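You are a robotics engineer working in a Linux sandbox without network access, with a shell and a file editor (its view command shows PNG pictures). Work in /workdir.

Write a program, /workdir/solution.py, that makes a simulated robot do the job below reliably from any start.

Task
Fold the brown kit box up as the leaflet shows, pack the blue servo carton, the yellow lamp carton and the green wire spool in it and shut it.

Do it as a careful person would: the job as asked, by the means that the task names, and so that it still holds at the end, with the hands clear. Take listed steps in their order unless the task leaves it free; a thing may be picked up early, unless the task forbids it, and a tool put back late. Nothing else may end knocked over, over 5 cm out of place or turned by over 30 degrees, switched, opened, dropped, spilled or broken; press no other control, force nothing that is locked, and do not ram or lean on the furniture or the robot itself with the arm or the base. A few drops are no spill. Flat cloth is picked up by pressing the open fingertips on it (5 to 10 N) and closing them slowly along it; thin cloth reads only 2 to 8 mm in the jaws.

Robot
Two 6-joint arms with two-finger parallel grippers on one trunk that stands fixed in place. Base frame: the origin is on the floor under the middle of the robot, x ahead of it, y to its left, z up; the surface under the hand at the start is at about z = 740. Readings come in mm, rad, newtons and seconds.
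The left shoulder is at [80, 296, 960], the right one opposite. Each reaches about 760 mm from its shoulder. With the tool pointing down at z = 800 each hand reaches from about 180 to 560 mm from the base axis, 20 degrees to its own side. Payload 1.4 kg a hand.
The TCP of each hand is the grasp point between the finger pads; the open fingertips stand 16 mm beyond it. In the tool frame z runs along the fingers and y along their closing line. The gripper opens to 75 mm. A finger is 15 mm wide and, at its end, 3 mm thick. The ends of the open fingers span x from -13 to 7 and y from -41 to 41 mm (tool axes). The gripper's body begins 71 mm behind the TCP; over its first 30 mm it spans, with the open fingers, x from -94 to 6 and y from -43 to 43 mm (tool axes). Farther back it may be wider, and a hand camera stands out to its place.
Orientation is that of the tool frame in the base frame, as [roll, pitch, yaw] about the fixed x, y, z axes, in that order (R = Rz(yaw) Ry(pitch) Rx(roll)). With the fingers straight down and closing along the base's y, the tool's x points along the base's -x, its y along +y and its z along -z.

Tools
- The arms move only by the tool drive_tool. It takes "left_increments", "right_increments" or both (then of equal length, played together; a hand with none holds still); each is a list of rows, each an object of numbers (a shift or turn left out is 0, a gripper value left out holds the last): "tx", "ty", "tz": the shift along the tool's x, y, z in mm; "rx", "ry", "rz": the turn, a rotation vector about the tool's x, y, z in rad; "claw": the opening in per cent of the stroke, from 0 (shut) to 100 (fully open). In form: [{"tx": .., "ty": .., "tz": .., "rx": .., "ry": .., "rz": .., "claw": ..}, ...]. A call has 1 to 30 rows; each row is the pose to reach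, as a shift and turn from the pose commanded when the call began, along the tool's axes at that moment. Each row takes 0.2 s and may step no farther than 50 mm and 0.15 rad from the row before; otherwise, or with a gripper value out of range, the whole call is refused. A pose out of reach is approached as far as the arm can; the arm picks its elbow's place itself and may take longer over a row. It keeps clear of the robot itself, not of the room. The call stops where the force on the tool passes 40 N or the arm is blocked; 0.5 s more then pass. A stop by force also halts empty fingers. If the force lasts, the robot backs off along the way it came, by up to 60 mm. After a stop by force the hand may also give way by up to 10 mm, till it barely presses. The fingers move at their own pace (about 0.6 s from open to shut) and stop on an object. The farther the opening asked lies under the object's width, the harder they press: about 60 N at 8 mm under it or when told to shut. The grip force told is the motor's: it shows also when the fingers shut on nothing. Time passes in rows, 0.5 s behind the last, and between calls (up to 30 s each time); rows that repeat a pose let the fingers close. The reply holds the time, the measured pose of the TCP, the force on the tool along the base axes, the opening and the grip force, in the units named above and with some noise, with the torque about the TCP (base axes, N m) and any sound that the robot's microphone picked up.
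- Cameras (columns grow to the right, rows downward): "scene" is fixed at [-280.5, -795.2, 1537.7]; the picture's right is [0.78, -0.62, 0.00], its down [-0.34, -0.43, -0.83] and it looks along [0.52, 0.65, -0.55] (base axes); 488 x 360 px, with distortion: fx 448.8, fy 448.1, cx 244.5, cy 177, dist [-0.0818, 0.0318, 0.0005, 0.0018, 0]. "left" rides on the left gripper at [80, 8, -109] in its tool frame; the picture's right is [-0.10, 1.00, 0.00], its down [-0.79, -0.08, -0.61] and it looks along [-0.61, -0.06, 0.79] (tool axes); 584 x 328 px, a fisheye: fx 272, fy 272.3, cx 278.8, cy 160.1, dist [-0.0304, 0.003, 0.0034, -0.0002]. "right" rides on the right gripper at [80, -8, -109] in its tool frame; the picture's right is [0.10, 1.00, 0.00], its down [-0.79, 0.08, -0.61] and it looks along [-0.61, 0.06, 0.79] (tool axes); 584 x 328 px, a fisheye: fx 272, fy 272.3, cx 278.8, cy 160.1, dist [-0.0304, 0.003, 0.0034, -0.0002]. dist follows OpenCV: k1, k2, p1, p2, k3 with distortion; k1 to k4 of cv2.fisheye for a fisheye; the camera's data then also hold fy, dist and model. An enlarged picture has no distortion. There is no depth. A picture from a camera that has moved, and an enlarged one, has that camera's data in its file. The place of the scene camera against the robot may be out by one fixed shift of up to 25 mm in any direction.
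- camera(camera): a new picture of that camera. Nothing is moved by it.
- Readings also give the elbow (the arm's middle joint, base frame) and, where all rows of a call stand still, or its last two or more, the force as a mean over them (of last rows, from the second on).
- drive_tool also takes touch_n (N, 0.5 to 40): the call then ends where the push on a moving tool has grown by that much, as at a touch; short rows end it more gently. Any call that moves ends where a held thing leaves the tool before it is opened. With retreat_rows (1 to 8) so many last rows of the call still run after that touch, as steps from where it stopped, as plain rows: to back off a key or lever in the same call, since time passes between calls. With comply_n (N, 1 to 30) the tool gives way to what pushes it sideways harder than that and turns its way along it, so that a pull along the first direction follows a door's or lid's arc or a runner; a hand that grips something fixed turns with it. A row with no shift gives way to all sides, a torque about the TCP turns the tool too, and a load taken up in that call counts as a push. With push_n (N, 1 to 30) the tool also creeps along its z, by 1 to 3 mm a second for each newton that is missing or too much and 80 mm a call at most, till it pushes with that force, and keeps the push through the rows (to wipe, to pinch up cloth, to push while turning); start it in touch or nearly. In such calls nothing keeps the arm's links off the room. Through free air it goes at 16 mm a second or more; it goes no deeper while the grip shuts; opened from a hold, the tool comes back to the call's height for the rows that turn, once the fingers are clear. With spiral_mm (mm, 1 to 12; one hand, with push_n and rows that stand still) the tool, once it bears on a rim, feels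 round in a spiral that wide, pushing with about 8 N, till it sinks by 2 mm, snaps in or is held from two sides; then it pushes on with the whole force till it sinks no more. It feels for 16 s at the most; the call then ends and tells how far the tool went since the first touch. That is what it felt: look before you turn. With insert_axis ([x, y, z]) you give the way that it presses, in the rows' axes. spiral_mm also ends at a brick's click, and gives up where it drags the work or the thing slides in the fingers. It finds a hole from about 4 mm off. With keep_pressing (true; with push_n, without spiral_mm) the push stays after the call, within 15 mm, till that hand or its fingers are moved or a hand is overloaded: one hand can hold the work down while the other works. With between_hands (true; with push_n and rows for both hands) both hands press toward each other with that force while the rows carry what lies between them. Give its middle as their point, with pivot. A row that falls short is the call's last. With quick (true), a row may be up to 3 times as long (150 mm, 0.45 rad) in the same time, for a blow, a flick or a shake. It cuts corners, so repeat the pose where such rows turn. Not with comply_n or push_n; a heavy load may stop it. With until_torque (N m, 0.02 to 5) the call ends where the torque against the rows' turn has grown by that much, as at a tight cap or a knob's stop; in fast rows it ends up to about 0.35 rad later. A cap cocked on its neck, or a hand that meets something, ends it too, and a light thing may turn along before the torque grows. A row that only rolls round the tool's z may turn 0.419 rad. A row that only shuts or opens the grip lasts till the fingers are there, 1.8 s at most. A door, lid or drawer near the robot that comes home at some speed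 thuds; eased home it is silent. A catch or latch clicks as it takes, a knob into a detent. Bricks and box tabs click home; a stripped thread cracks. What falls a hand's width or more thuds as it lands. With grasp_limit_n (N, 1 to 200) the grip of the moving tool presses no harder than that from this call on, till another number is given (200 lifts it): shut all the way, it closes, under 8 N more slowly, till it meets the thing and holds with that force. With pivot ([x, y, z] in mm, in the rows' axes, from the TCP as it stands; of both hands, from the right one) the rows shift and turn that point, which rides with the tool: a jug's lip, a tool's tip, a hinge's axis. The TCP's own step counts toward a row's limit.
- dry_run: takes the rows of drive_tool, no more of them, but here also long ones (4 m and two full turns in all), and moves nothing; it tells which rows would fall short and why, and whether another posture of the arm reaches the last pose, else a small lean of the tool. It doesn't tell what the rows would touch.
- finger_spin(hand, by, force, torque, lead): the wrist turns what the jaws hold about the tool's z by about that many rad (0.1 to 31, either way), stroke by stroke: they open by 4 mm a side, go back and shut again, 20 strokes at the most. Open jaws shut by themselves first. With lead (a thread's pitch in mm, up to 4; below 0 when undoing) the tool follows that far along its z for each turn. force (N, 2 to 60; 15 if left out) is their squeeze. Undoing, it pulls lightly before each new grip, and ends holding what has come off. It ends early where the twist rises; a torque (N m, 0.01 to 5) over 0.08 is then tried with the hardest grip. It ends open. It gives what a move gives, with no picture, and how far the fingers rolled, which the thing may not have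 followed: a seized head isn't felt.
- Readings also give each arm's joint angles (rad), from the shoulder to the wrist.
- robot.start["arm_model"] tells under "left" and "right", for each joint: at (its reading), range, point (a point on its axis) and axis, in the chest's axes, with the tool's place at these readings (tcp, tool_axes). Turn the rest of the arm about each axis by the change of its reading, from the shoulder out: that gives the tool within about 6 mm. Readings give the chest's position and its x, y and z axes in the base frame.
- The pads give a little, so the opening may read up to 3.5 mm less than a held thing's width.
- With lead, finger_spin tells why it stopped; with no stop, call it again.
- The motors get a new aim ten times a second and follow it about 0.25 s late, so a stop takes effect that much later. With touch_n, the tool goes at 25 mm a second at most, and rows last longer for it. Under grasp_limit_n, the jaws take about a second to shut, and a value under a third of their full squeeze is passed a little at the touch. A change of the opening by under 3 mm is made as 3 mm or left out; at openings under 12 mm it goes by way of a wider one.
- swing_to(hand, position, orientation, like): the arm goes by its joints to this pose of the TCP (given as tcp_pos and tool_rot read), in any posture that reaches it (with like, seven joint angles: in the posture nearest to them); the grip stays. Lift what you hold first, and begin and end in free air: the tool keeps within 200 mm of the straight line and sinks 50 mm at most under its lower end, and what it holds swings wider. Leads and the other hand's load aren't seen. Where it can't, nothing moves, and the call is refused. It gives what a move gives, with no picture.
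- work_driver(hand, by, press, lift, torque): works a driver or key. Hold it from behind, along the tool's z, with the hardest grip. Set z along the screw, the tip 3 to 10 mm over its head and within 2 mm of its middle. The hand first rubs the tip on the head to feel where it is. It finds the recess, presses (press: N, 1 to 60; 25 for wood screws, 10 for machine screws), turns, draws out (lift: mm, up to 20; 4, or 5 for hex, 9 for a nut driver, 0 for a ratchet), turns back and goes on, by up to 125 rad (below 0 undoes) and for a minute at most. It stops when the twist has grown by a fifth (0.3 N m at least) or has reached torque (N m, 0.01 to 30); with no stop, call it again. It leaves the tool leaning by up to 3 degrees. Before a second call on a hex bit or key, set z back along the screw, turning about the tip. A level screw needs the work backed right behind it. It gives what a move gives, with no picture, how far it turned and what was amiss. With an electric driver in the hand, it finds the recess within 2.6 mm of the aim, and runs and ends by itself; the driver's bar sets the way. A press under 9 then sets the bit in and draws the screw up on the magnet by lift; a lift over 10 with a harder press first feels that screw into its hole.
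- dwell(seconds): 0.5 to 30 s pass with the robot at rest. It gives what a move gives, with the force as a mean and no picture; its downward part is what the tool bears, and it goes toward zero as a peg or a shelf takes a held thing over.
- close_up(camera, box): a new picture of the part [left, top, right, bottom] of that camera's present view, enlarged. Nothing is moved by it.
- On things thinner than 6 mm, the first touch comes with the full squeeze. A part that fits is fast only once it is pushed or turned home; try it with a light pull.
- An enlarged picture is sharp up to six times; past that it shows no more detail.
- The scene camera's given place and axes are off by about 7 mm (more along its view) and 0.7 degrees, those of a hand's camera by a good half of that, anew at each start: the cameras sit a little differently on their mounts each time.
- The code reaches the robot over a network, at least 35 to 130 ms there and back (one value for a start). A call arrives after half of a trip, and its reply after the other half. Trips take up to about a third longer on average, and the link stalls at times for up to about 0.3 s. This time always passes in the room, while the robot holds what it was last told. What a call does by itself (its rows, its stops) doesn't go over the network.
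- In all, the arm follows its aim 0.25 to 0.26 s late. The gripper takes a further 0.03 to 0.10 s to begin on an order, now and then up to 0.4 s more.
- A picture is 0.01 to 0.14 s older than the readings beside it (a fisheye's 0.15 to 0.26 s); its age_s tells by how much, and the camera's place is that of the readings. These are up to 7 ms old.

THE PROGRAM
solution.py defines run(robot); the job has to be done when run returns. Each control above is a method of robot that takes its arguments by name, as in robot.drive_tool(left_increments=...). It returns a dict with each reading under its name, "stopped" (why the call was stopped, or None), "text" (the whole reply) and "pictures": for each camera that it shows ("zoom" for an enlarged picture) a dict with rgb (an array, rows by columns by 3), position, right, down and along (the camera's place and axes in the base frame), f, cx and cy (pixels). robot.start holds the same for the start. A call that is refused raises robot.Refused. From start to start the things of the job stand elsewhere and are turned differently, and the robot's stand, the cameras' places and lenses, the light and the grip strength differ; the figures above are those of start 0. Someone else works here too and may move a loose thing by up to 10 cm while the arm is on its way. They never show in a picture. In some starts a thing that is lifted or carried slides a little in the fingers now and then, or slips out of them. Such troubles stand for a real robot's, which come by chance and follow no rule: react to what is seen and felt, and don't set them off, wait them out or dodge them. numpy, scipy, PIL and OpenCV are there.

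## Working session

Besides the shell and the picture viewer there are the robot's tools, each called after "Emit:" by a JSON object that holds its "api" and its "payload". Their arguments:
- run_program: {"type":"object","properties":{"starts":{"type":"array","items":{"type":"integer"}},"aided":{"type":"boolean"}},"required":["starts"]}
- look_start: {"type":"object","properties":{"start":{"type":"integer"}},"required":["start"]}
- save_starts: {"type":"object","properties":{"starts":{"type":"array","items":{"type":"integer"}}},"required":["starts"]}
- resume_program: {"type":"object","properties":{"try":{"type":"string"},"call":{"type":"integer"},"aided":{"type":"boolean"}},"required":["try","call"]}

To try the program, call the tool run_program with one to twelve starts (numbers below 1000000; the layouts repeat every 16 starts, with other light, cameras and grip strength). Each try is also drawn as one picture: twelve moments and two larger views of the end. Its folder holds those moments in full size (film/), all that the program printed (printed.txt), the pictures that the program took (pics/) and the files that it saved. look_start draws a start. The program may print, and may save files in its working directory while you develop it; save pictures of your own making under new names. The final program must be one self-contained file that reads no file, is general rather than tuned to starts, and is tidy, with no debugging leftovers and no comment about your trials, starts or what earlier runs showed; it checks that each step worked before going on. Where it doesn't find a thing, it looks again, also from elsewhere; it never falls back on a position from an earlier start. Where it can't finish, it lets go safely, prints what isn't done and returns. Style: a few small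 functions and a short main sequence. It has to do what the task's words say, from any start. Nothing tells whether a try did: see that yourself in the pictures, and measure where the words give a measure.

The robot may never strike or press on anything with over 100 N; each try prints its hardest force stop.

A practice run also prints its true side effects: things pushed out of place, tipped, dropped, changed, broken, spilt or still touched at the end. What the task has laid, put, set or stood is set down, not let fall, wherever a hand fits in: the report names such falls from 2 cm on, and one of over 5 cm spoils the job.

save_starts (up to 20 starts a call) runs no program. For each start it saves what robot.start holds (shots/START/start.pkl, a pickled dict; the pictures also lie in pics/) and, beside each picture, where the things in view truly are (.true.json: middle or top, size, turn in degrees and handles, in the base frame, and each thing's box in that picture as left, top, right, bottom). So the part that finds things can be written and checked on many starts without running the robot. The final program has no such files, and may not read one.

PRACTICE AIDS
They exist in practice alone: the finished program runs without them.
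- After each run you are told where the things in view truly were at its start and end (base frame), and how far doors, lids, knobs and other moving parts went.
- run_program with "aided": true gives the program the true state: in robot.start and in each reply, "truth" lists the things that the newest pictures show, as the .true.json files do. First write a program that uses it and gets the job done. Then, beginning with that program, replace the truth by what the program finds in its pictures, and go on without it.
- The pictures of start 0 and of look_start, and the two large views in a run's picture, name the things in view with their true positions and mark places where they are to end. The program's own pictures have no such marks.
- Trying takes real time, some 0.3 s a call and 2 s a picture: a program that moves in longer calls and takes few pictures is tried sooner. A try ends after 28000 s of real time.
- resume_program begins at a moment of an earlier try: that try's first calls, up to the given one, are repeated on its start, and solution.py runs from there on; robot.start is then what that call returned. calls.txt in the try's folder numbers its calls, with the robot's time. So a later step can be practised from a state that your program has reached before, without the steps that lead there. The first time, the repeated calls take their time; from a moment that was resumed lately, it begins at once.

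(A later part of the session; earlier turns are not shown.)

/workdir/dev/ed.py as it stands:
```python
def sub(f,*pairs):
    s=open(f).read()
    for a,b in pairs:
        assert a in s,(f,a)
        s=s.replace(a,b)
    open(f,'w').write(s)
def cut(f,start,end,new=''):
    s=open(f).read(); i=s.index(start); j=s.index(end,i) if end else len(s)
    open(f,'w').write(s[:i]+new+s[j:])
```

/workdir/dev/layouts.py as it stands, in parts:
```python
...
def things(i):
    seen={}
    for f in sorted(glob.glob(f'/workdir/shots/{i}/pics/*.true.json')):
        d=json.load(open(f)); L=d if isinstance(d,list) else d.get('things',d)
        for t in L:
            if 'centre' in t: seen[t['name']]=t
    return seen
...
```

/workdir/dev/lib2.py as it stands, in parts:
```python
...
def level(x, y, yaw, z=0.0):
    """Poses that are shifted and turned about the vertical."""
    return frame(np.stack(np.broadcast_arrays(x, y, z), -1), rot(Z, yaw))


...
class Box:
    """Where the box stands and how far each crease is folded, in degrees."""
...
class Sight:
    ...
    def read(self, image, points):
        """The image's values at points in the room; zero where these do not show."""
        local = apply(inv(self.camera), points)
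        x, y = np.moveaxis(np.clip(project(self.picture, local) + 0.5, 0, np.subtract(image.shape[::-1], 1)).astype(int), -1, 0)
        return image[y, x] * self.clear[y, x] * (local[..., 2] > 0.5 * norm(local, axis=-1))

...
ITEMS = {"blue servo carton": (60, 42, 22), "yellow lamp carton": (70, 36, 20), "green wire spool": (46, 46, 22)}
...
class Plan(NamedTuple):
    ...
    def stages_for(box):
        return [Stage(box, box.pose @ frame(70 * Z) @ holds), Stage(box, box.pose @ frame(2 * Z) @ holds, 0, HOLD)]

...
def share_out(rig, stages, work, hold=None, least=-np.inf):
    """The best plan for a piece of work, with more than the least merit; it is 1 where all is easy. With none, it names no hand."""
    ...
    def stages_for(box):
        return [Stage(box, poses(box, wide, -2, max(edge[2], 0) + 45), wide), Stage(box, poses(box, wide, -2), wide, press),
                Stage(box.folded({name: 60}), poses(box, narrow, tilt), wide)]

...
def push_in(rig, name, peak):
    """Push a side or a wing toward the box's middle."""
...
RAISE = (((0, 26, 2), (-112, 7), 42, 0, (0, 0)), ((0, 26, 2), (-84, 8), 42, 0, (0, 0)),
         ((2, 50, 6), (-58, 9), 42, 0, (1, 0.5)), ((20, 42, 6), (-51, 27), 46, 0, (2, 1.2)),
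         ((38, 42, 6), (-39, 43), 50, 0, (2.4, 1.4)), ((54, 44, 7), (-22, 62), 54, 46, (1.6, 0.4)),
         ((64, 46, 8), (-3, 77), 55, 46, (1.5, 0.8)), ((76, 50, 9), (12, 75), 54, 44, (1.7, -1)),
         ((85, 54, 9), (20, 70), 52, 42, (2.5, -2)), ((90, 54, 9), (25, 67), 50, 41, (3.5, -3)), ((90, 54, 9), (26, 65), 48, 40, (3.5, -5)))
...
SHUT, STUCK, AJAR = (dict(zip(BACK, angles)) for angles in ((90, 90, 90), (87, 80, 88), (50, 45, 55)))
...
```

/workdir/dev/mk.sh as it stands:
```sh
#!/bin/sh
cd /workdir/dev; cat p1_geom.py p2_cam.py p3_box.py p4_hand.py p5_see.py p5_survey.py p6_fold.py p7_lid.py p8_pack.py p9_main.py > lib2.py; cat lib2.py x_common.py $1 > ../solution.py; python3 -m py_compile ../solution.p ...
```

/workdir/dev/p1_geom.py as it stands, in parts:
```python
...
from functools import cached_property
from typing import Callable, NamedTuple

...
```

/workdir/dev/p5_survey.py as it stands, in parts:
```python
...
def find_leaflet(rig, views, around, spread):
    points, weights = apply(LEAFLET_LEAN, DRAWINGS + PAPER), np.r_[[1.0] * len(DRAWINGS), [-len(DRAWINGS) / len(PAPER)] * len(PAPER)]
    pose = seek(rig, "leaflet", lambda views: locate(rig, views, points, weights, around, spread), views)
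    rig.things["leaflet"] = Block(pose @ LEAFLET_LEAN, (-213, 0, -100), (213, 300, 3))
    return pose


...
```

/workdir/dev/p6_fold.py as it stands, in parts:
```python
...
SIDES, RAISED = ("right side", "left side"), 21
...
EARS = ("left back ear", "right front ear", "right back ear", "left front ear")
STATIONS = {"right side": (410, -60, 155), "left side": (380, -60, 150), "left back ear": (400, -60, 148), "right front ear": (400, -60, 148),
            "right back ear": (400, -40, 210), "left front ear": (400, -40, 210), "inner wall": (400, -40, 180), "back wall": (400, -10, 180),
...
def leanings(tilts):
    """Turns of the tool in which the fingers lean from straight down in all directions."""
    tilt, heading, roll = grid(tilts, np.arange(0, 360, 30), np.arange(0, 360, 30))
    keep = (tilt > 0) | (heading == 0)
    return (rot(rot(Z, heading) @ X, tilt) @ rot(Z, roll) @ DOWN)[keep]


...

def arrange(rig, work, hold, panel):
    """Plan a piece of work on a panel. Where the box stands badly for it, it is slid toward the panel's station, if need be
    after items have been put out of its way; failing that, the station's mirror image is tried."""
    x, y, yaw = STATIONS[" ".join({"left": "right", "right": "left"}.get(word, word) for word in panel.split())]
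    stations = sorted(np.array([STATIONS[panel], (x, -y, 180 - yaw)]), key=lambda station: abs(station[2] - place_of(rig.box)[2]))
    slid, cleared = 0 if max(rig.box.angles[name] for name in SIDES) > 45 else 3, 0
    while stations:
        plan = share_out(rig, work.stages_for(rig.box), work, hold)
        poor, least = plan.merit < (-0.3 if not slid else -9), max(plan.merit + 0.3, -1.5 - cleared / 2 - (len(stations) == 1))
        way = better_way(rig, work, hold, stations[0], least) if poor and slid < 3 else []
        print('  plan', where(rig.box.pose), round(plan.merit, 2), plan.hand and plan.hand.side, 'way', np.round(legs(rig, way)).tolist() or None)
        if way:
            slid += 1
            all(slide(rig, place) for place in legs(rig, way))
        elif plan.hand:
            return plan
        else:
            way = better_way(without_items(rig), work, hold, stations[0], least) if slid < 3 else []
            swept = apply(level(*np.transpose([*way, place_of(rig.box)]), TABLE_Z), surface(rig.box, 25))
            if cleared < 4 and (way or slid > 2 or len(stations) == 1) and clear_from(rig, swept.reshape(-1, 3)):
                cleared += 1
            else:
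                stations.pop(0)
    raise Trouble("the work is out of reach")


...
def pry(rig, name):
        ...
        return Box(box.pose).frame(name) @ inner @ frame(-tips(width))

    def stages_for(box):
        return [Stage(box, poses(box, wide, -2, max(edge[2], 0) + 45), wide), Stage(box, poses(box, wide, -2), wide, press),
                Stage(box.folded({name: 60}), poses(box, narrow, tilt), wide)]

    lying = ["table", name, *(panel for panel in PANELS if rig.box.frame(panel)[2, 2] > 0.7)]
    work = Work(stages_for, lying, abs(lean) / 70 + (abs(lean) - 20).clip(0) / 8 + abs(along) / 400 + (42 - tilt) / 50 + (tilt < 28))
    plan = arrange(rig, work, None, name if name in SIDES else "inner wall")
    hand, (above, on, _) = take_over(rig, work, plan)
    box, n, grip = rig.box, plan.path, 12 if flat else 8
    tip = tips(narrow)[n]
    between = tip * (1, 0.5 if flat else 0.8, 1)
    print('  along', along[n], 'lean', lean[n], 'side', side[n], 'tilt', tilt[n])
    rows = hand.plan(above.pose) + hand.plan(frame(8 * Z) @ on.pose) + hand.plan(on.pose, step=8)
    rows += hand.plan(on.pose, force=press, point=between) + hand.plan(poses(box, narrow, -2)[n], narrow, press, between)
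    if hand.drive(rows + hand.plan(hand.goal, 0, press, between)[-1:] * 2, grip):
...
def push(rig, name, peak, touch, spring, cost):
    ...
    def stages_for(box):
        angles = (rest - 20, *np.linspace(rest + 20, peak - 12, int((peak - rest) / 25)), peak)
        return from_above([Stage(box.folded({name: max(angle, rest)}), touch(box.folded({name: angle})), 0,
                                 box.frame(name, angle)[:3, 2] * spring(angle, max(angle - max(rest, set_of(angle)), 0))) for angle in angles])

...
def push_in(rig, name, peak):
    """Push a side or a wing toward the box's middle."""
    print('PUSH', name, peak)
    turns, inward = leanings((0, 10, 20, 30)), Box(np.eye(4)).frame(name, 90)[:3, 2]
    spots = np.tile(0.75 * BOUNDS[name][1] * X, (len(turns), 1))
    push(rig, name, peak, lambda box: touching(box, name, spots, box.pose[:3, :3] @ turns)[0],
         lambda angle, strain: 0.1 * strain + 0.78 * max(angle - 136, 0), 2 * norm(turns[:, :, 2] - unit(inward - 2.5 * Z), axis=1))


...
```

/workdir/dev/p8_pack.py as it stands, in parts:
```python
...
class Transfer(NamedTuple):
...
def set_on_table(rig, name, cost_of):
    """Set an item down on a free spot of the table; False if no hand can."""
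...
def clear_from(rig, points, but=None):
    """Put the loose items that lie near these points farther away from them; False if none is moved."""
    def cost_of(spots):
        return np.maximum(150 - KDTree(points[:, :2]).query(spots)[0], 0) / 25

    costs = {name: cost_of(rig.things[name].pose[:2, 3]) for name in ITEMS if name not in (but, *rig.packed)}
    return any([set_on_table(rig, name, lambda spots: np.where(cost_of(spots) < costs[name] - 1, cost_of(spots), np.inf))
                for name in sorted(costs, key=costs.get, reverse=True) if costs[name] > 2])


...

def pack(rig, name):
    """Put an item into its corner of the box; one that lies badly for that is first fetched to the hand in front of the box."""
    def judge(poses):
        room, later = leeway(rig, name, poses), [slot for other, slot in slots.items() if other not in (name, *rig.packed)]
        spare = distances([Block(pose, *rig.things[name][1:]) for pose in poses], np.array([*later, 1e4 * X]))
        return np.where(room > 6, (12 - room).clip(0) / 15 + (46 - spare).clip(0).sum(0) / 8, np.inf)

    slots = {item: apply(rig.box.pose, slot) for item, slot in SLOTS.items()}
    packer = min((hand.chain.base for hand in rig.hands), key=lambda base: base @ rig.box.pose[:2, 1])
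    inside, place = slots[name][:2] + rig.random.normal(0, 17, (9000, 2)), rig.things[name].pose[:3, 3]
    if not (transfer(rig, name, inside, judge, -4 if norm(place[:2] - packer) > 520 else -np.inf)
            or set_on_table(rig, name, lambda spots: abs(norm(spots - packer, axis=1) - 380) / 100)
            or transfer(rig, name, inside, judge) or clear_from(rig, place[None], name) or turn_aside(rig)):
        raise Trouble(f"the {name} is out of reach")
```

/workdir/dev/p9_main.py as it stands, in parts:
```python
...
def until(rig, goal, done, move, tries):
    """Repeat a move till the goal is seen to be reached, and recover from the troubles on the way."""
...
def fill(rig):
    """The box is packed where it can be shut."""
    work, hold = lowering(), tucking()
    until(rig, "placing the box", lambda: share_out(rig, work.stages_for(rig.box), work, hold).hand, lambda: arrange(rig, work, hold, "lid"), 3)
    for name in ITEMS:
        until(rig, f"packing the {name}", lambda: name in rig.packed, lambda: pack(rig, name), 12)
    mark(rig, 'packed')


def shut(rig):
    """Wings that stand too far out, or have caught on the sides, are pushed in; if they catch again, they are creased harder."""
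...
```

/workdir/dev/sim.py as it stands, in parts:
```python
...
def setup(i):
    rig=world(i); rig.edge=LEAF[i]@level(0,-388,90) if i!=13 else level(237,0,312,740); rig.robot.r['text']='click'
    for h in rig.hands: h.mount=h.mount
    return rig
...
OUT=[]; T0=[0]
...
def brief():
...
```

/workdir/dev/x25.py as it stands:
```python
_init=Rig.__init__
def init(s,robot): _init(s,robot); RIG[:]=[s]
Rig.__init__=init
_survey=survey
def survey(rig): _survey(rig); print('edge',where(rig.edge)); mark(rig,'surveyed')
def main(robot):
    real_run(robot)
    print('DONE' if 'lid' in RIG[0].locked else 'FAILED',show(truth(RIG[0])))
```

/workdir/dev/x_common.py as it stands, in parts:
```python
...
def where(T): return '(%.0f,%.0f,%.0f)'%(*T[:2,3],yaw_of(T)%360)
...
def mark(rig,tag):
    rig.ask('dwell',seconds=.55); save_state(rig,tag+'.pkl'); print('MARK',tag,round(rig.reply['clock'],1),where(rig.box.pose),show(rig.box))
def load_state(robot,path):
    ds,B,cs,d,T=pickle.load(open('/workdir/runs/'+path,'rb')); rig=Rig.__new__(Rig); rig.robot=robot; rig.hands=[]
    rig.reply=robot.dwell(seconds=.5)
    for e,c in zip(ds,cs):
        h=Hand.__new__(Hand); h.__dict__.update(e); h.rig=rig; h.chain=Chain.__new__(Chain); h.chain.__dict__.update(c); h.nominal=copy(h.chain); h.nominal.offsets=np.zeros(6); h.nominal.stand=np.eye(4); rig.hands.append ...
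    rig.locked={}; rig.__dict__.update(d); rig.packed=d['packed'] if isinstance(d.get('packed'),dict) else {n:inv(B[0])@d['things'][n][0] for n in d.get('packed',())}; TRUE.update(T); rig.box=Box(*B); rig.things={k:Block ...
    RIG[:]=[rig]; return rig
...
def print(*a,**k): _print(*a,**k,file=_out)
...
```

```bash
cd /workdir/dev; awk '/^MARK sides/{exit} /^MARK surveyed/{f=1} f' ../runs/076_start42/dev.txt | grep -v -E "^     \.|^item|nothing|  close|  slip|  along|  hold|  work" | cut -c1-170 | head -120
```

```text
MARK surveyed 88.1 (424,-77,147) 
PRY right side
  plan (424,-77,147) 0.91 right way None
    see14 r t95 98/2 (424,-77,147)  | true (427,-77,147)  
    see15 r t111 110/4 (423,-76,146) rs4 | true (425,-75,147)  
PRY right side
  plan (423,-76,146) 0.91 right way None
    see16 r t114 95/3 (422,-76,146)  | true (425,-75,147)  
    see17 r t131 122/3 (434,-88,145) rs26 | true (436,-87,145)  
TURN right side
  plan (434,-88,145) 0.04 right way None
    see18 r t135 100/2 (434,-87,145)  | true (436,-87,145)  
    see19 r t149 126/21 (435,-94,144) rs47 | true (438,-92,144)  | amiss lfe
PUSH right side 155
  plan (435,-94,144) -inf None way None
  plan (435,-94,144) -inf None way None
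TRANSFER green wire spool 0.57 ('left', 1, 60, [[0.0, -0.02, -1.0], [-0.79, 0.81, 20.26]], '(372,211,169)')
  plan (435,-94,144) -inf None way None
TROUBLE the work is out of reach
Trouble with folding the right side: the work is out of reach.
    see24 r t221 110/1 (435,-94,144)  | true (438,-92,144)  
PUSH right side 155
  plan (435,-94,144) -inf None way None
  plan (435,-94,144) -inf None way None
TROUBLE the work is out of reach
Trouble with folding the right side: the work is out of reach.
    see25 l t258 249/69 (434,-92,144) llw-3 | true (438,-92,144)  | amiss l
PUSH right side 155
  plan (434,-92,144) -inf None way None
  plan (434,-92,144) -inf None way None
TROUBLE the work is out of reach
Trouble with folding the right side: the work is out of reach.
    see26 r t297 114/2 (436,-93,144)  | true (438,-92,144)  
PUSH right side 155
  plan (436,-93,144) -inf None way None
  plan (436,-93,144) -inf None way None
TROUBLE the work is out of reach
Trouble with folding the right side: the work is out of reach.
    see27 l t333 192/83 (432,-91,144) lf-7 llw-8 | true (438,-92,144) lf0 llw0 | amiss lf
PUSH right side 155
  plan (432,-91,144) -inf None way None
  plan (432,-91,144) -inf None way None
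TROUBLE the work is out of reach
Trouble with folding the right side: the work is out of reach.
    see28 l t368 215/68 (433,-91,143) lf-12 rlw-6 | true (438,-92,144) bw-0 lf0 rlw0 llw0 
PRY left side
  plan (433,-91,143) 0.86 right way None
    see29 r t376 102/23 (436,-94,144)  | true (438,-92,144) bw-0 lf0 rlw0 llw0 
    see30 r t392 109/2 (428,-88,144) ls24 | true (431,-87,144) lf0 rlw0 llw0 
PRY left side
  plan (428,-88,144) 0.86 right way None
    see31 r t396 112/7 (428,-88,144)  | true (431,-87,144) lf0 rlw0 llw0 
    see32 r t413 85/14 (412,-76,143) ls41 | true (413,-75,144) lf0 rlw0 llw0 | amiss rfe
TURN left side
  plan (412,-76,143) 0.48 right way None
    see33 r t417 95/6 (412,-76,143)  | true (413,-75,144) lf0 rlw0 llw0 
    see34 r t432 186/36 (411,-71,144) lf-5 llw-1 | true (413,-73,144) lf0 rlw0 | amiss l
PUSH left side 155
  plan (411,-71,144) -0.5 right way [[379.0, -64.0, 146.0]]
SLIDE [-33.   7.   2.] left side right 0.63
    see35 r t442 92/7 (411,-72,143)  | true (413,-73,144) lf0 rlw0 
    see36 r t454 106/20 (384,-66,145)  | true (387,-66,145) lf0 | amiss rfe
  plan (384,-66,145) -0.25 right way None
    see37 l t465 147/12 (384,-65,145) lf-1 | true (387,-66,145)  
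    see38 r t472 59/22 (385,-68,144)  | true (387,-66,145)  | amiss b
    see39 r t497 173/26 (386,-68,144) lfe-40 lbe-40 | true (387,-66,145) lfe-77 
    see40 r t506 130/3 (384,-67,144) lbe-43 | true (387,-66,145)  
PUSH right side 155
  plan (384,-67,144) -inf None way None
  plan (384,-67,144) -inf None way None
TROUBLE the work is out of reach
Trouble with folding the right side: the work is out of reach.
    see41 r t542 148/6 (384,-67,145)  | true (387,-66,145)  
PUSH right side 155
  plan (384,-67,145) -inf None way None
  plan (384,-67,145) -inf None way None
TROUBLE the work is out of reach
Trouble with folding the right side: the work is out of reach.
    see42 l t576 112/14 (383,-67,145)  | true (387,-66,145)  
PUSH right side 155
  plan (383,-67,145) -inf None way None
  plan (383,-67,145) -inf None way [[400.0, -225.0, 80.0], [400.0, -200.0, 56.0], [385.0, -9.0, 51.0]]
SLIDE [  17. -158.  -65.] left side right 1.02
    see43 r t608 140/7 (385,-67,144)  | true (387,-66,145)  
    see44 r t621 117/15 (401,-223,80) ls89 | true (406,-222,80)  | amiss rfe
SLIDE [ -1.  23. -24.] left side right 0.94
    see45 r t625 106/12 (403,-223,80)  | true (406,-222,80)  
    see46 r t637 126/10 (398,-204,56)  | true (403,-204,56)  
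SLIDE [-13. 195.  -5.] left side right 0.97
    see47 r t641 113/7 (400,-204,56)  | true (403,-204,56)  
    see48 r t655 182/17 (383,-19,51) ls89 | true (385,-19,51)  | amiss rfe
  plan (383,-19,51) -0.11 left way None
    see49 r t659 119/6 (383,-19,51)  | true (385,-19,51)  
    see50 l t666 97/7 (382,-20,51)  | true (385,-19,51)  
    see51 l t693 138/18 (380,-19,51) rs95 rfe-40 rbe-40 | true (385,-19,51)  
    see52 l t700 149/5 (380,-19,51) rfe-41 | true (385,-19,51)  
```

```bash
cd /workdir/dev; export OMP_NUM_THREADS=1; grep -h -A3 "^TURN" ../runs/07[456]*/dev.txt >/dev/null; grep -h -B2 "^PUSH .* side 155" ../runs/07[456]*/dev.txt | grep -o -E " [rl]s[0-9]+ \|" | tr -d ' |' | sed 's/[rl]s//' | sort -n | uniq -c | tr '\n' ' '; echo
cat > t83.py <<'EOF'
from sim import *
class Stop(Exception): pass
def tp(rig,work,hold,panel):
    p=share_out(rig,work.stages_for(rig.box),work,hold); q=share_out(rig,work.stages_for(rig.box),work)
    print(round(p.merit,2),round(q.merit,2),end=' | '); raise Stop
S.take_places=tp
rig=setup(10)
rig.things={k:v for k,v in rig.things.items() if k not in ITEMS}
for name,place in (('right side',(435,-94,144)),('right side',(410,-60,155)),('right side',(400,-60,175)),('left side',(380,-60,150))):
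    print(name,place)
    for rest in (45,47,49,51,53,56,60):
        rig.box=Box(level(*place,740),{name:rest})
        try: S.push_in(rig,name,155)
        except Stop: pass
    print()
EOF
python3 t83.py
```

```text
      1 3       1 45       2 46       1 47       1 49       3 50       1 52       1 55       1 56       1 57       2 58       1 59 
right side (435, -94, 144)
-inf -inf | -inf -inf | -0.09 -0.05 | 0.25 0.26 | 0.51 0.56 | 0.8 0.98 | 0.97 1.0 | 
right side (410, -60, 155)
-inf -inf | -inf -inf | -inf -inf | -inf -inf | -inf -0.26 | -0.43 0.41 | -0.16 1.0 | 
right side (400, -60, 175)
-inf -inf | -inf -inf | -inf -inf | -inf -inf | -inf -inf | -inf -inf | -0.66 0.38 | 
left side (380, -60, 150)
-inf -inf | -inf -inf | -inf -inf | -inf -inf | -0.23 -0.17 | 0.26 0.36 | 0.34 0.44 | 
```

```bash
cd /workdir/dev; for n in 43 40; do echo "=== $n"; awk '/^MARK sides/{exit} /^MARK surveyed/{f=1} f' ../runs/076_start$n/dev.txt | grep -v -E "^     \.|^item|nothing|  close|  slip|  along|  hold|  work" | awk '/^    see/{last=$0; next} {if(last!="")print last; last=""; print}' | cut -c1-130 | head -75; done
```

```text
=== 43
MARK surveyed 88.8 (455,-115,176) 
PRY right side
  plan (455,-115,176) 0.59 right way None
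    see15 r t121 186/12 (455,-115,176) rs16 | true (454,-115,175)  
PRY right side
  plan (455,-115,176) 0.59 right way None
    see17 r t145 122/6 (461,-118,176)  | true (461,-116,175)  
TURN right side
  plan (461,-118,176) -0.23 right way None
    see19 r t165 204/26 (467,-116,175) rs49 | true (467,-115,174)  | amiss fw
PUSH right side 155
  plan (467,-116,175) -0.18 left way None
    see22 l t205 179/11 (467,-113,175) rs93 rfe-40 rbe-40 | true (467,-115,174)  
PRY left side
  plan (467,-113,175) 0.26 right way None
    see24 r t233 171/8 (467,-114,175) ls2 | true (466,-116,174)  
PRY left side
  plan (467,-114,175) 0.26 right way None
    see26 r t255 165/9 (465,-118,175) ls4 | true (465,-119,174)  
PRY left side
  plan (465,-118,175) 0.29 right way None
    see28 r t278 162/5 (465,-119,175) ls2 | true (466,-121,174)  
PRY left side
  plan (465,-119,175) 0.33 right way None
    see30 r t301 183/8 (468,-119,174) ls2 | true (467,-121,174)  
PRY left side
  plan (468,-119,174) 0.28 right way None
    see32 r t323 180/11 (466,-121,175) ls4 | true (467,-122,174)  
PRY left side
  plan (466,-121,175) 0.31 right way None
    see34 r t346 166/15 (466,-124,174) ls3 | true (467,-124,173)  
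PRY left side
  plan (466,-124,174) 0.33 right way None
    see36 r t370 190/5 (468,-124,174) ls3 | true (466,-127,173)  
PRY left side
  plan (468,-124,174) 0.32 right way None
    see37 r t374 137/19 (467,-125,174)  | true (466,-127,173)  
  SAYS 385.7 stopped in row 8 (right hand): the arm was blocked (hand on something outside); the commanded pose is now the measure
    see38 r t394 181/10 (463,-129,174) ls2 | true (462,-129,173)  
PRY left side
  plan (463,-129,174) 0.43 right way None
    see40 r t419 177/10 (461,-129,174) ls1 | true (460,-130,173)  
PRY left side
  plan (461,-129,174) 0.46 right way None
    see41 r t424 136/20 (461,-130,174)  | true (460,-130,173)  
  SAYS 434.6 stopped in row 8 (right hand): the arm was blocked (hand on something outside); the commanded pose is now the measure
    see42 r t443 141/4 (454,-132,174) ls2 | true (454,-133,173)  
PRY left side
  plan (454,-132,174) 0.58 right way None
    see45 l t476 125/7 (449,-133,174)  | true (449,-135,173)  
PRY left side
  plan (449,-133,174) 0.62 right way None
    see47 r t503 203/10 (447,-135,174) ls5 | true (447,-136,173)  
PRY left side
  plan (447,-135,174) 0.62 right way None
    see49 r t525 170/12 (441,-136,174) ls7 | true (441,-137,173)  | amiss b
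PRY left side
  plan (441,-136,174) 0.63 right way None
    see51 r t550 150/9 (434,-139,173) ls9 | true (434,-139,173)  
PRY left side
  plan (434,-139,173) 0.57 right way None
    see53 r t574 179/11 (426,-139,173) ls8 | true (425,-140,173)  
PRY left side
  plan (426,-139,173) 0.62 right way None
    see55 r t600 145/3 (402,-139,174) ls27 | true (401,-139,174)  
PRY left side
  plan (402,-139,174) 0.82 right way None
    see57 r t622 122/3 (378,-137,175) ls40 | true (375,-137,174)  
TURN left side
  plan (378,-137,175) 0.35 right way None
    see58 r t625 147/14 (378,-138,175)  | true (375,-137,174)  
  SAYS 628.0 stopped in row 2 (right hand): the held thing left the tool; the commanded pose is now the measured one
    see59 r t639 115/21 (373,-137,175)  | true (372,-136,174)  
PUSH left side 155
  plan (373,-137,175) -0.3 right way [[382.0, -81.0, 150.0]]
=== 40
MARK surveyed 88.9 (351,-79,174) 
PRY left side
  plan (351,-79,174) 0.98 right way None
    see15 r t115 125/3 (351,-79,174) ls4 | true (351,-80,174)  
PRY left side
  plan (351,-79,174) 0.96 right way None
    see17 r t137 96/2 (348,-79,174) ls9 | true (348,-80,174)  
PRY left side
  plan (348,-79,174) 0.99 right way None
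    see18 r t142 104/4 (348,-79,175)  | true (348,-80,174)  
  SAYS 145.0 stopped in row 11 (right hand): the force on the tool passed its limit at 40 N (the readings are from after the stop)
    see19 r t152 103/1 (333,-81,176) ls7 | true (330,-80,176)  
PRY left side
  plan (333,-81,176) 1.0 right way None
    see21 r t174 171/7 (311,-81,178) ls27 | true (308,-81,178)  
TURN left side
  plan (311,-81,178) -0.24 right way None
    see23 r t194 123/5 (302,-80,179)  | true (301,-81,178)  
PUSH left side 155
  plan (302,-80,179) -0.32 right way [[319.0, -180.0, 160.0]]
SLIDE [  16. -100.  -19.] left side right 0.64
    see25 r t215 115/1 (313,-178,160)  | true (311,-178,159)  
  plan (313,-178,160) 0.04 right way None
    see27 r t237 66/10 (313,-176,159)  | true (311,-178,159)  
  SAYS 245.8 left hand out of reach, approached as far as the arm can: row 1 (row 1: the arm would meet the other arm; short by 8.
  ASTRAY right [  9.9 -16.5  14.4   4.5   1.4  -0.1] True
    see28 r t266 131/7 (311,-177,160) ls87 lfe-13 lbe-12 | true (311,-178,159)  
PRY right side
  plan (311,-177,160) -inf None way [[367.0, -93.0, 172.0]]
SLIDE [55. 84. 12.] left side right 0.94
  ASTRAY left [ 1.   2.  10.1  1.6 -0.4  0.1] True
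    see30 r t296 126/23 (367,-96,172)  | true (366,-97,171)  | amiss rfe
  plan (367,-96,172) 0.64 right way None
    see32 r t317 128/11 (366,-96,172) rs-1 | true (364,-96,171)  
PRY right side
  plan (366,-96,172) 0.63 right way None
    see34 r t338 180/23 (364,-98,172) rs21 | true (364,-96,171)  
PRY right side
  plan (364,-98,172) 0.65 right way None
    see36 r t363 159/14 (375,-101,170) rs37 | true (375,-102,169)  
TURN right side
  plan (375,-101,170) 0.45 right way None
    see38 r t383 163/7 (379,-102,169)  | true (379,-102,169)  
PUSH right side 155
  plan (379,-102,169) -inf None way None
  plan (379,-102,169) -inf None way None
TRANSFER green wire spool -3.22 ('left', 1, 60, [[0.01, -0.0, -1.0], [-0.01, 1.01, 20.15]], '(473,448,169)')
TRANSFER yellow lamp carton -0.45 ('right', 1, 60, [[-0.67, 0.02, -0.75], [9.87, -0.32, 19.24]], '(561,-450,187)')
TRANSFER blue servo carton -2.93 ('left', 0, 60, [[0.02, 0.44, -0.9], [-0.16, -7.79, 20.64]], '(634,438,287)')
  plan (379,-102,169) -inf None way [[380.0, 150.0, 152.0], [400.0, 250.0, 112.0], [340.0, 250.0, 80.0], [320.0, 150.0, 40.0], [34
SLIDE [  1. 252. -17.] left side right 0.76
    see52 r t520 144/9 (382,148,153)  | true (385,146,152)  
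SLIDE [ 18. 102. -41.] left side left 0.94
    see54 l t544 138/10 (403,246,112)  | true (404,245,112)  
SLIDE [-63.   4. -32.] left side left 0.94
    see56 l t561 113/2 (342,248,80)  | true (342,248,80)  
SLIDE [-22. -98. -40.] left side left 0.84
    see58 l t578 122/8 (321,149,40)  | true (322,149,40)  
SLIDE [ 25. -40. -19.] left side right 0.84
    see60 r t603 162/13 (343,113,21)  | true (347,114,21)  
  plan (343,113,21) 0.04 left way None
```

```bash
cd /workdir/dev; cat > t84.py <<'EOF'
import glob,re,numpy as np,collections
R=[]
for f in sorted(glob.glob('/workdir/runs/07[456]*/dev.txt')):
    L=open(f).read().split('\n'); ang=collections.defaultdict(float)
    idx=[k for k,l in enumerate(L) if re.match(r'(PRY|TURN|PUSH|ROLL|RAISE|MARK|TWIST|SEAT|SHUT)',l)]
    for a,b in zip(idx,idx[1:]):
        if not L[a].startswith('PRY'): continue
        name=L[a][4:]; blk=L[a:b]
        al=[l for l in blk if l.startswith('  along')]; pl=[l for l in blk if l.startswith('  plan')]
        if not al: continue
        w=al[-1].split(); m=pl[-1].split()
        nxt=L[b].startswith('PRY '+name)
        R.append((f.split('/')[-2],name,float(m[2]),m[3],eval(m[1]),float(w[1]),int(w[3]),int(w[5]),int(w[7]),nxt))
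for n in ('side','inner','flap'):
    S=[r for r in R if n in r[1]]
    print(n,len(S),'last share',np.mean([not r[9] for r in S]).round(2))
    for key,fn in (('merit',lambda r:round(r[2]*4)/4),('tilt',lambda r:r[8]),('lean',lambda r:abs(r[6])),('side',lambda r:r[7])):
        d=collections.defaultdict(list)
        for r in S: d[fn(r)].append(not r[9])
        print('  ',key,{k:(len(v),round(np.mean(v),2)) for k,v in sorted(d.items())})
for r in R:
    if r[0]=='076_start43' and r[1]=='left side': print(r[2:])
c=collections.Counter((r[0],r[1]) for r in R); print(sorted(((v,k) for k,v in c.items() if v>4),reverse=True))
EOF
python3 t84.py; awk '/^PRY left side/{n++} n>=2&&n<=4' ../runs/076_start43/dev.txt | cut -c1-150
```

```text
side 282 last share 0.24
   merit {-0.25: (2, np.float64(0.0)), 0.0: (19, np.float64(0.05)), 0.25: (55, np.float64(0.05)), 0.5: (85, np.float64(0.15)), 0.75: (86, np.float64(0.4)), 1.0: (35, np.float64(0.49))}
   tilt {21: (6, np.float64(0.17)), 28: (44, np.float64(0.3)), 35: (21, np.float64(0.19)), 42: (211, np.float64(0.24))}
   lean {0: (109, np.float64(0.34)), 6: (29, np.float64(0.38)), 12: (17, np.float64(0.41)), 18: (47, np.float64(0.17)), 30: (7, np.float64(0.14)), 36: (73, np.float64(0.05))}
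   side {-1: (170, np.float64(0.18)), 1: (112, np.float64(0.33))}
inner 151 last share 0.21
   merit {-0.25: (1, np.float64(0.0)), 0.0: (57, np.float64(0.02)), 0.25: (6, np.float64(0.17)), 0.5: (13, np.float64(0.15)), 0.75: (62, np.float64(0.37)), 1.0: (12, np.float64(0.42))}
   tilt {21: (39, np.float64(0.03)), 28: (15, np.float64(0.0)), 35: (16, np.float64(0.25)), 42: (81, np.float64(0.33))}
   lean {0: (26, np.float64(0.15)), 6: (35, np.float64(0.29)), 12: (63, np.float64(0.17)), 18: (25, np.float64(0.2)), 24: (2, np.float64(1.0))}
   side {-1: (76, np.float64(0.33)), 1: (75, np.float64(0.09))}
flap 68 last share 0.46
   merit {0.25: (2, np.float64(0.0)), 0.5: (3, np.float64(0.67)), 0.75: (22, np.float64(0.41)), 1.0: (41, np.float64(0.49))}
   tilt {28: (1, np.float64(0.0)), 35: (2, np.float64(0.5)), 42: (65, np.float64(0.46))}
   lean {0: (46, np.float64(0.5)), 6: (6, np.float64(0.33)), 12: (8, np.float64(0.25)), 18: (8, np.float64(0.5))}
   side {-1: (15, np.float64(0.47)), 1: (53, np.float64(0.45))}
(0.26, 'right', (467, -113, 175), -38.66666666666667, 18, -1, 42, True)
(0.26, 'right', (467, -114, 175), -38.66666666666667, 18, -1, 42, True)
(0.29, 'right', (465, -118, 175), -38.66666666666667, 18, -1, 42, True)
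(0.33, 'right', (465, -119, 175), -38.66666666666667, 18, -1, 42, True)
(0.28, 'right', (468, -119, 174), -38.66666666666667, 18, -1, 42, True)
(0.31, 'right', (466, -121, 175), -38.66666666666667, 18, -1, 42, True)
(0.33, 'right', (466, -124, 174), -38.66666666666667, 18, -1, 42, True)
(0.32, 'right', (468, -124, 174), -38.66666666666667, 18, -1, 42, True)
(0.43, 'right', (463, -129, 174), -38.66666666666667, 18, -1, 42, True)
(0.46, 'right', (461, -129, 174), -38.66666666666667, 18, -1, 42, True)
(0.58, 'right', (454, -132, 174), -38.66666666666667, 18, -1, 42, True)
(0.62, 'right', (449, -133, 174), -58.0, 6, -1, 42, True)
(0.62, 'right', (447, -135, 174), -58.0, 0, -1, 42, True)
(0.63, 'right', (441, -136, 174), -58.0, 0, -1, 42, True)
(0.57, 'right', (434, -139, 173), -58.0, 0, -1, 42, True)
(0.62, 'right', (426, -139, 173), -38.66666666666667, 12, 1, 42, True)
(0.82, 'right', (402, -139, 174), -38.66666666666667, 0, 1, 42, False)
[(55, ('074_start18', 'left side')), (40, ('075_start18', 'inner wall')), (17, ('076_start43', 'left side')), (16, ('074_start27', 'left side')), (14, ('074_start30', 'left side')), (11, ('075_start18', 'left side')), (10, ('074_start23', 'inner wall')), (8, ('076_start18', 'inner wall')), (7, ('074_start25', 'right side')), (6, ('076_start18', 'right side')), (6, ('075_start18', 'right side')), (6, ('074_start27', 'inner wall')), (5, ('076_start43', 'inner wall')), (5, ('074_start8', 'right side')), (5, ('074_start30', 'right side')), (5, ('074_start18', 'right side')), (5, ('074_start10', 'inner wall'))]
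PRY left side
  plan (467,-114,175) 0.26 right way None
    see25 r t237 138/20 (467,-115,175)  | true (466,-116,174)  
  along -38.66666666666667 lean 18 side -1 tilt 42
     . squeezed w69  
     . tilted w39  
    see26 r t255 165/9 (465,-118,175) ls4 | true (465,-119,174)  
PRY left side
  plan (465,-118,175) 0.29 right way None
    see27 r t260 144/14 (466,-118,175)  | true (465,-119,174)  
  along -38.66666666666667 lean 18 side -1 tilt 42
     . squeezed w70  
     . tilted w38  
    see28 r t278 162/5 (465,-119,175) ls2 | true (466,-121,174)  
PRY left side
  plan (465,-119,175) 0.33 right way None
    see29 r t283 139/21 (467,-120,174)  | true (466,-121,174)  
  along -38.66666666666667 lean 18 side -1 tilt 42
     . squeezed w70  
     . tilted w44  
    see30 r t301 183/8 (468,-119,174) ls2 | true (467,-121,174)  
```

```bash
cd /workdir/dev; export OMP_NUM_THREADS=1; cat > e3.py <<'EOF'
from ed import *
sub('p6_fold.py',
 ('''def arrange(rig, work, hold, panel):
    """Plan a piece of work on a panel. Where the box stands badly for it, it is slid toward the panel's station, if need be
    after items have been put out of its way; failing that, the station's mirror image is tried."""''',
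  '''def arrange(rig, work, hold, panel, wanted=-0.3):
    """Plan a piece of work on a panel. Where the plan has less than the wanted merit, the box is slid toward the panel's station,
    if need be after items have been put out of its way; failing that, the station's mirror image is tried."""'''),
 ("plan.merit < (-0.3 if not slid else -9)","plan.merit < (wanted if not slid else -9)"),
 ('plan = arrange(rig, work, None, name if name in SIDES else "inner wall")','plan = arrange(rig, work, None, name if name in SIDES else "inner wall", 0.55)'),
 ("angles = (rest - 20, *np.linspace","angles = (rest - min(20, 0.26 * rest) if name in SIDES else rest - 20, *np.linspace"),
 ("turns, inward = leanings((0, 10, 20, 30)), Box","turns, inward = leanings((0, 10, 20, 30, 40)), Box"))
EOF
python3 e3.py; ./mk.sh x25.py; python3 t83.py
```

```text
right side (435, -94, 144)
0.58 0.61 | 0.58 0.69 | 0.93 1.0 | 0.62 1.0 | 0.94 1.0 | 0.95 1.0 | 0.96 1.0 | 
right side (410, -60, 155)
-inf -0.21 | -0.83 0.22 | -0.65 0.45 | -0.34 0.69 | -0.23 0.92 | 0.1 1.0 | 0.05 1.0 | 
right side (400, -60, 175)
-inf -inf | -inf -inf | -inf -inf | -inf 0.02 | -0.34 0.25 | -0.49 0.65 | -0.58 0.69 | 
left side (380, -60, 150)
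-0.18 -0.13 | 0.09 0.17 | 0.25 0.37 | 0.33 0.37 | 0.4 0.44 | 0.41 0.44 | 0.38 0.44 | 
```

```bash
cd /workdir/dev; awk '/^MARK pried/{exit} /^MARK sides/{f=1} f' ../runs/076_start45/dev.txt | grep -v -E "^     \.|nothing|  along|  hold|  work" | awk '/^    see/{last=$0; next} {if(last!="")print last; last=""; print}' | cut -c1-140 | grep -v "^item" | head -70; grep -B14 -A3 "could not be carr" ../runs/076_start42/dev.txt | cut -c1-170 | head -24
```

```text
MARK sides 456.9 (443,49,109) rs92 rfe-41 rbe-40 ls91 lfe-41 lbe-41
PUSH left back ear
  plan (443,49,109) -0.66 right way [[381.0, 13.0, 148.0]]
SLIDE [-62. -36.  39.] right side left 0.97
    see52 l t483 142/21 (380,16,148) rs88 | true (381,15,148)  
  plan (380,16,148) 0.3 right way None
    see55 r t523 110/7 (378,18,148) ls83 lbe93 | true (381,15,148)  
PUSH right front ear
  plan (378,18,148) 0.5 left way None
    see58 l t568 169/19 (378,16,148) rs83 rfe93 | true (381,15,148)  
PUSH right back ear
  plan (378,16,148) -inf None way None
TRANSFER blue servo carton -1.55 ('left', 1, 60, [[0.61, -0.07, -0.79], [1.89, 0.74, 19.8]], '(650,367,320)')
TRANSFER green wire spool -3.64 ('right', 1, 60, [[0.14, -0.27, -0.95], [-1.74, 3.61, 21.4]], '(597,-323,152)')
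  close [0.7 0.2 0. ] 0 [ 1.  -0.1 -0.5]
  slip -0.7
  plan (378,16,148) -inf None way None
TRANSFER blue servo carton -2.52 ('left', 1, 60, [[0.59, -0.09, -0.8], [-7.11, 0.81, 22.63]], '(647,166,12)')
TRANSFER green wire spool -1.25 ('right', 1, 60, [[0.09, -0.43, -0.9], [-0.99, 5.22, 21.0]], '(628,-395,133)')
  close [-0.   0.6  0. ] 0 [ 0.4 -0.2 -0.8]
  slip -0.9
  SAYS 671.4 the right forearm leant on something, up to 6 N
  SAYS 673.4 the right forearm leant on something, up to 4 N
TROUBLE the green wire spool could not be carried to its place
Trouble with folding the right back ear: the green wire spool could not be carried to its place.
    see69 r t686 136/18 (378,17,148) rfe96 | true (381,15,148)  
PUSH right back ear
  plan (378,17,148) -inf None way None
TRANSFER blue servo carton -2.36 ('left', 1, 110, [[0.5, 0.08, -0.86], [-21.88, -0.99, 20.58]], '(650,362,342)')
TRANSFER green wire spool -inf None
  plan (378,17,148) -inf None way None
TRANSFER blue servo carton -3.25 ('left', 1, 60, [[0.51, 0.04, -0.86], [-9.63, -0.47, 20.67]], '(628,181,340)')
  close [0. 0. 0.] 0 [ 0.8 -0.1  1.3]
  slip 1.4
TRANSFER green wire spool -inf None
  plan (378,17,148) -inf None way [[402.0, 34.0, 201.0], [431.0, -0.0, 233.0]]
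SLIDE [24. 17. 53.] right side left 0.94
    see76 l t768 172/6 (401,36,200)  | true (404,34,200)  
SLIDE [ 31. -36.  34.] right side right 0.93
    see78 r t791 130/11 (428,-7,233)  | true (428,-7,233)  
  plan (428,-7,233) 0.82 right way None
    see81 r t836 128/11 (424,-3,233) rs84 rbe98 | true (428,-7,233)  
PUSH left front ear
  plan (424,-3,233) -0.13 left way None
    see84 l t880 121/6 (422,-7,233) ls91 lfe95 | true (428,-7,233)  
PRY inner wall
  plan (422,-7,233) -inf None way [[420.0, 50.0, 192.0], [413.0, 1.0, 151.0]]
SLIDE [ -2.  57. -41.] right side right 0.93
    see86 r t906 137/16 (420,41,192)  | true (422,41,192)  
SLIDE [ -7. -40. -41.] right side right 0.94
    see88 r t924 129/18 (416,2,152)  | true (419,0,152)  
  plan (416,2,152) 0.86 left way None
    see89 l t933 169/20 (416,1,152)  | true (419,0,152)  | amiss l
  SAYS 944.8 stopped in row 2 (left hand): the held thing left the tool; the commanded pose is now the measured one
    see90 l t953 132/17 (415,-8,152) wt11 lfe88 | true (416,-11,152) lfe80 
PRY inner wall
  plan (415,-8,152) 0.86 left way None
    see92 l t978 94/10 (409,-17,153) lfe82 | true (411,-20,152)  
PUSH left front ear
  plan (409,-17,153) 0.15 left way None
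    see95 l t1020 105/13 (407,-18,152) ls81 lfe95 | true (411,-20,152)  
PUSH right side 95
  plan (407,-18,152) 0.74 left way None
    see98 l t1051 204/9 (410,-17,153)  | true (411,-20,152) wt24 
PUSH left side 95
  plan (410,-17,153) 0.04 right way None
TRANSFER yellow lamp carton -1.33 ('left', 1, 60, [[0.44, -0.01, -0.9], [-0.96, 0.12, 19.3]], '(365,-40,297)')
    see145 nothing
item yellow lamp carton 1 (598,154,346) 20.0 0.8 0 ([604.0, 153.0, 750.0], 167.0, 0)
    see146 nothing
item yellow lamp carton 1 (598,153,346) 20.0 1.2 0 ([604.0, 153.0, 750.0], 167.0, 0)
  close [-0.6 -0.2  0. ] 0 [-1.4 -0.5 -1.1]
     . grasped w35  
    see147 nothing
item yellow lamp carton 1 (598,153,345) 20.0 1.7 8 ([603.0, 153.0, 751.0], 167.0, 0)
  slip 1.7
    see148 l t1939 35/131 (403,-20,174)  | true (397,-31,175)  | amiss b l rs rlw ls lbe llw
     . set [-0.1  0.2  8.5] w35  
    see149 nothing
item yellow lamp carton 1 (599,154,344) 20.0 0.8 0 ([604.0, 152.0, 750.0], 165.0, 0)
TROUBLE the yellow lamp carton could not be carried to its place
Trouble with packing the yellow lamp carton: the yellow lamp carton could not be carried to its place.
    see150 r t1964 96/11 (403,-17,173) rlw85 | true (405,-17,173)  
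TRANSFER yellow lamp carton -2.14 ('left', 1, 60, [[0.42, 0.1, -0.9], [-0.05, -0.85, 21.85]], '(357,-31,295)')
    see151 nothing
```

```bash
cd /workdir/dev; grep -H -E "^leaflet" ../runs/076_start45/dev.txt ../runs/076_start36/dev.txt; grep -H "SAYS" ../runs/076_*/dev.txt | sed 's/.*076_//; s/.dev.txt: *SAYS//' | grep -v -E "click|held thing left" | cut -c1-190; grep -c "held thing left" ../runs/076_*/dev.txt | tr '\n' ' '; grep -H -E "ASTRAY|high" ../runs/076_*/dev.txt | sed 's/.*076_//' | cut -c1-150
```

```text
../runs/076_start45/dev.txt:leaflet [ 299.8 -401.8] -149.0
../runs/076_start36/dev.txt:leaflet [ 436.5 -342.2] -145.0
start22 735.5 stopped in row 10 (left hand): the arm was blocked (hand on something outside); the commanded pose is now the measured one
start22 1466.3 left hand out of reach, approached as far as the arm can: row 22 (row 22: joint 5 at its end (1 is at the shoulder); short by 3.0 mm and 0.07 rad)
start25 211.9 stopped in row 4 (right hand): the arm was blocked (hand on something outside); the commanded pose is now the measured one
start25 1284.7 left hand out of reach, approached as far as the arm can: row 22 (row 22: joint 4 at its end (1 is at the shoulder); short by 3.0 mm and 0.122 rad)
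start33 812.1 stopped in row 2 (left hand): the force on the tool passed its limit at 40 N (the readings are from after the stop); the commanded pose is now the measured one
start33 1278.7 left hand out of reach, approached as far as the arm can: row 15 (row 15: joint 4 at its end (1 is at the shoulder); short by 4.0 mm and 0.07 rad)
start34 1247.1 left hand out of reach, approached as far as the arm can: row 15 (row 15: joint 4 at its end (1 is at the shoulder); short by 5.0 mm and 0.157 rad)
start36 121.5 stopped in row 6 (right hand): the force on the tool passed its limit at 40 N (the readings are from after the stop); the commanded pose is now the measured one
start36 291.7 stopped in row 10 (right hand): the force on the tool passed its limit at 40 N (the readings are from after the stop); the commanded pose is now the measured one
start36 1260.2 stopped in row 2 (left hand): the force on the tool passed its limit at 40 N (the readings are from after the stop); the commanded pose is now the measured one
start36 1748.4 left hand out of reach, approached as far as the arm can: row 15 (row 15: joint 4 at its end (1 is at the shoulder); short by 2.0 mm and 0.087 rad)
start39 845.1 stopped in row 3 (left hand): the force on the tool passed its limit at 40 N (the readings are from after the stop); the commanded pose is now the measured one
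start39 896.6 stopped in row 9 (right hand): the force on the tool passed its limit at 40 N (the readings are from after the stop); the commanded pose is now the measured one
start40 145.0 stopped in row 11 (right hand): the force on the tool passed its limit at 40 N (the readings are from after the stop); the commanded pose is now the measured one
start40 245.8 left hand out of reach, approached as far as the arm can: row 1 (row 1: the arm would meet the other arm; short by 8.0 mm and 0.035 rad) | right hand out of reach, approached a
start40 1315.3 right hand out of reach, approached as far as the arm can: row 7 (row 7: the arm would meet the other arm; short by 8.0 mm and 0.0 rad)
start40 1425.1 stopped in row 2 (right hand): the force on the tool passed its limit at 40 N (the readings are from after the stop); the commanded pose is now the measured one
start40 1467.5 stopped in row 8 (left hand): the force on the tool passed its limit at 40 N (the readings are from after the stop); the commanded pose is now the measured one
start40 1847.6 left hand out of reach, approached as far as the arm can: row 21 (row 21: joint 4 at its end (1 is at the shoulder); short by 2.0 mm and 0.07 rad)
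start42 1247.7 stopped in row 2 (right hand): the force on the tool passed its limit at 40 N (the readings are from after the stop); the commanded pose is now the measured one
start42 1475.1 stopped in row 3 (left hand): the force on the tool passed its limit at 40 N (the readings are from after the stop); the commanded pose is now the measured one
start42 1847.3 left hand out of reach, approached as far as the arm can: row 15 (row 15: joint 4 at its end (1 is at the shoulder); short by 4.0 mm and 0.157 rad)
start43 385.7 stopped in row 8 (right hand): the arm was blocked (hand on something outside); the commanded pose is now the measured one
start43 434.6 stopped in row 8 (right hand): the arm was blocked (hand on something outside); the commanded pose is now the measured one
start45 671.4 the right forearm leant on something, up to 6 N
start45 673.4 the right forearm leant on something, up to 4 N
start45 1187.0 stopped in row 3 (left hand): the force on the tool passed its limit at 40 N (the readings are from after the stop); the commanded pose is now the measured one
start45 1665.0 left hand out of reach, approached as far as the arm can: row 21 (row 21: joint 4 at its end (1 is at the shoulder); short by 2.0 mm and 0.052 rad)
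start46 964.2 stopped in row 2 (left hand): the force on the tool passed its limit at 40 N (the readings are from after the stop); the commanded pose is now the measured one
start46 1424.0 left hand out of reach, approached as far as the arm can: row 15 (row 15: joint 4 at its end (1 is at the shoulder); short by 3.0 mm and 0.122 rad)
../runs/076_start18/dev.txt:1 ../runs/076_start22/dev.txt:0 ../runs/076_start25/dev.txt:0 ../runs/076_start33/dev.txt:1 ../runs/076_start34/dev.txt:0 ../runs/076_start36/dev.txt:0 ../runs/076_start39/dev.txt:0 ../runs/076_start40/dev.txt:0 ../runs/076_start42/dev.txt:0 ../runs/076_start43/dev.txt:2 ../runs/076_start45/dev.txt:1 ../runs/076_start46/dev.txt:1 start22/dev.txt:  ASTRAY left [ 4.7 -0.7 16.1  2.2 -0.2 -0.1] True
start22/dev.txt:  ASTRAY left [ 2.5  2.7 10.7  3.1  1.  -2.2] True
start25/dev.txt:  ASTRAY right [-1.1 -2.6 12.5 -2.4 -0.3 -0. ] True
start25/dev.txt:  ASTRAY left [12.4 -5.6  9.8  5.3  1.7 -4.2] True
start33/dev.txt:  ASTRAY left [ 7.2 -3.4 11.9  3.9  0.7 -2. ] True
start34/dev.txt:  ASTRAY left [-8.1  9.8 -0.2  4.6  5.4 -5.5] True
start39/dev.txt:  ASTRAY left [-2.3  1.3 -9.5  0.1  0.3  0. ] True
start39/dev.txt:  ASTRAY right [-1.8 -1.6 11.9 -2.8  0.1  0.1] True
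start40/dev.txt:  ASTRAY right [  9.9 -16.5  14.4   4.5   1.4  -0.1] True
start40/dev.txt:  ASTRAY left [ 1.   2.  10.1  1.6 -0.4  0.1] True
start40/dev.txt:  ASTRAY left [-3.9  2.9  7.9  2.3  0.7 -0. ] True
start40/dev.txt:  ASTRAY left [13.4  0.3 26.6  7.4  2.5 -4.2] True
start42/dev.txt:  ASTRAY left [-1.7 -0.5 14.   1.9  0.9  0. ] True
start42/dev.txt:  ASTRAY left [11.3  4.5 18.6  5.5  5.7 -4. ] True
start43/dev.txt:  ASTRAY right [-4.3 -5.  -9.3  1.2 -1.9 -0.1] True
start45/dev.txt:  ASTRAY left [13.5 -3.6 17.2  6.1  3.5 -4.4] True
```

```bash
cd /workdir/dev; export OMP_NUM_THREADS=1; cat > e4.py <<'EOF'
from ed import *
sub('p6_fold.py',('"right side": (410, -60, 155)','"right side": (425, -75, 148)'))
sub('p5_survey.py',("(-213, 0, -100), (213, 300, 3))","(-225, 0, -100), (225, 315, 12))"))
sub('p8_pack.py',
 ('''def pack(rig, name):
    """Put an item into its corner of the box; one that lies badly for that is first fetched to the hand in front of the box."""''',
  '''def pack(rig, name, fetch):
    """Put an item into its corner of the box. One that lies badly for that is first fetched to the hand in front of the box,
    if wanted; failing that, room is made round it, or the box is turned."""'''),
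 ("or set_on_table(rig, name, lambda spots: abs(","or fetch and set_on_table(rig, name, lambda spots: abs("),
 ('''    """Put the loose items that lie near these points farther away from them; False if none is moved."""''',
  '''    """Put the loose items that lie near these points farther away, rather to the left, where the box will open; False if none is moved."""'''),
 ("np.where(cost_of(spots) < costs[name] - 1, cost_of(spots), np.inf))","np.where(cost_of(spots) < costs[name] - 1, cost_of(spots) - spots[:, 1].clip(max=0) / 150, np.inf))"))
sub('p9_main.py',
 ('''    for name in ITEMS:
        until(rig, f"packing the {name}", lambda: name in rig.packed, lambda: pack(rig, name), 12)
''','''    for name in ITEMS:
        fetches = cycle((True, True, False))
        until(rig, f"packing the {name}", lambda: name in rig.packed, lambda: pack(rig, name, next(fetches)), 12)
'''))
sub('p1_geom.py',("from typing","from itertools import cycle\nfrom typing"))
EOF
python3 e4.py; ./mk.sh x25.py
cat > t85.py <<'EOF'
from sim import *
class R(Fake):
    def dwell(s,**k): return s.start
for seed in map(int,sys.argv[2:]):
    OUT.clear(); T0[0]=time.process_time()
    old=load_state(R(8),sys.argv[1])
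    rig=setup(int(sys.argv[1].split('start')[1].split('/')[0])%16); rig.random=np.random.default_rng(seed)
    rig.box,rig.things,rig.packed,rig.locked,rig.edge=old.box,old.things,old.packed,old.locked,old.edge; rig.clicks=2
    try: S.fill(rig); S.shut(rig)
    except Trouble as e: OUT.append(f'FAIL {e}')
    S.mark(rig,'end'); print(seed,brief(),flush=True)
EOF
(python3 t85.py 076_start40/wings.pkl 0 1 > t85a.txt 2>&1 &); python3 t85.py 076_start40/end.pkl 0 1; sleep 20; cat t85a.txt
```

```text
0  Ty-inf Ty-1.94 Ty-inf Ty-2.67 Ty-inf Ty-inf~~ Ty-4.23 Tg0.3 SH:X>[385,16,1]~~:0.8l MARK end t193 cpu17
1  Ty-inf Ty-2.46 Ty-inf Ty-1.73 Ty-inf Ty-inf !TROUBLE the yellow lamp carton is out of reach! Ty-inf Ty-2.3 Ty-inf Ty-2.45 Ty-inf Ty-inf~~ Ty-9.01L Ty-2.47 Ty-3.26L Tg-inf Tg0.5 Tg-0.83 SH:X>[388,-25,178]~~~:0.8r MARK end t277 cpu26
0 :X>[386,-15,180]~~:0.9r Tb-1.86L Ty-inf Ty-3.06 Ty-inf Ty-2.03 Ty-inf Ty-inf~ Ty-inf Ty-4.24 Ty-inf Ty-2.74 Ty-inf Ty-inf~ Ty-inf Ty-4.47 Ty-inf Ty-3.47 Ty-inf Ty-inf~ Ty-inf Ty-2.35 Ty-inf Ty-1.92 Ty-inf Ty-inf~ !FAIL packing the yellow lamp carton keeps failing! MARK end t246 cpu38
```

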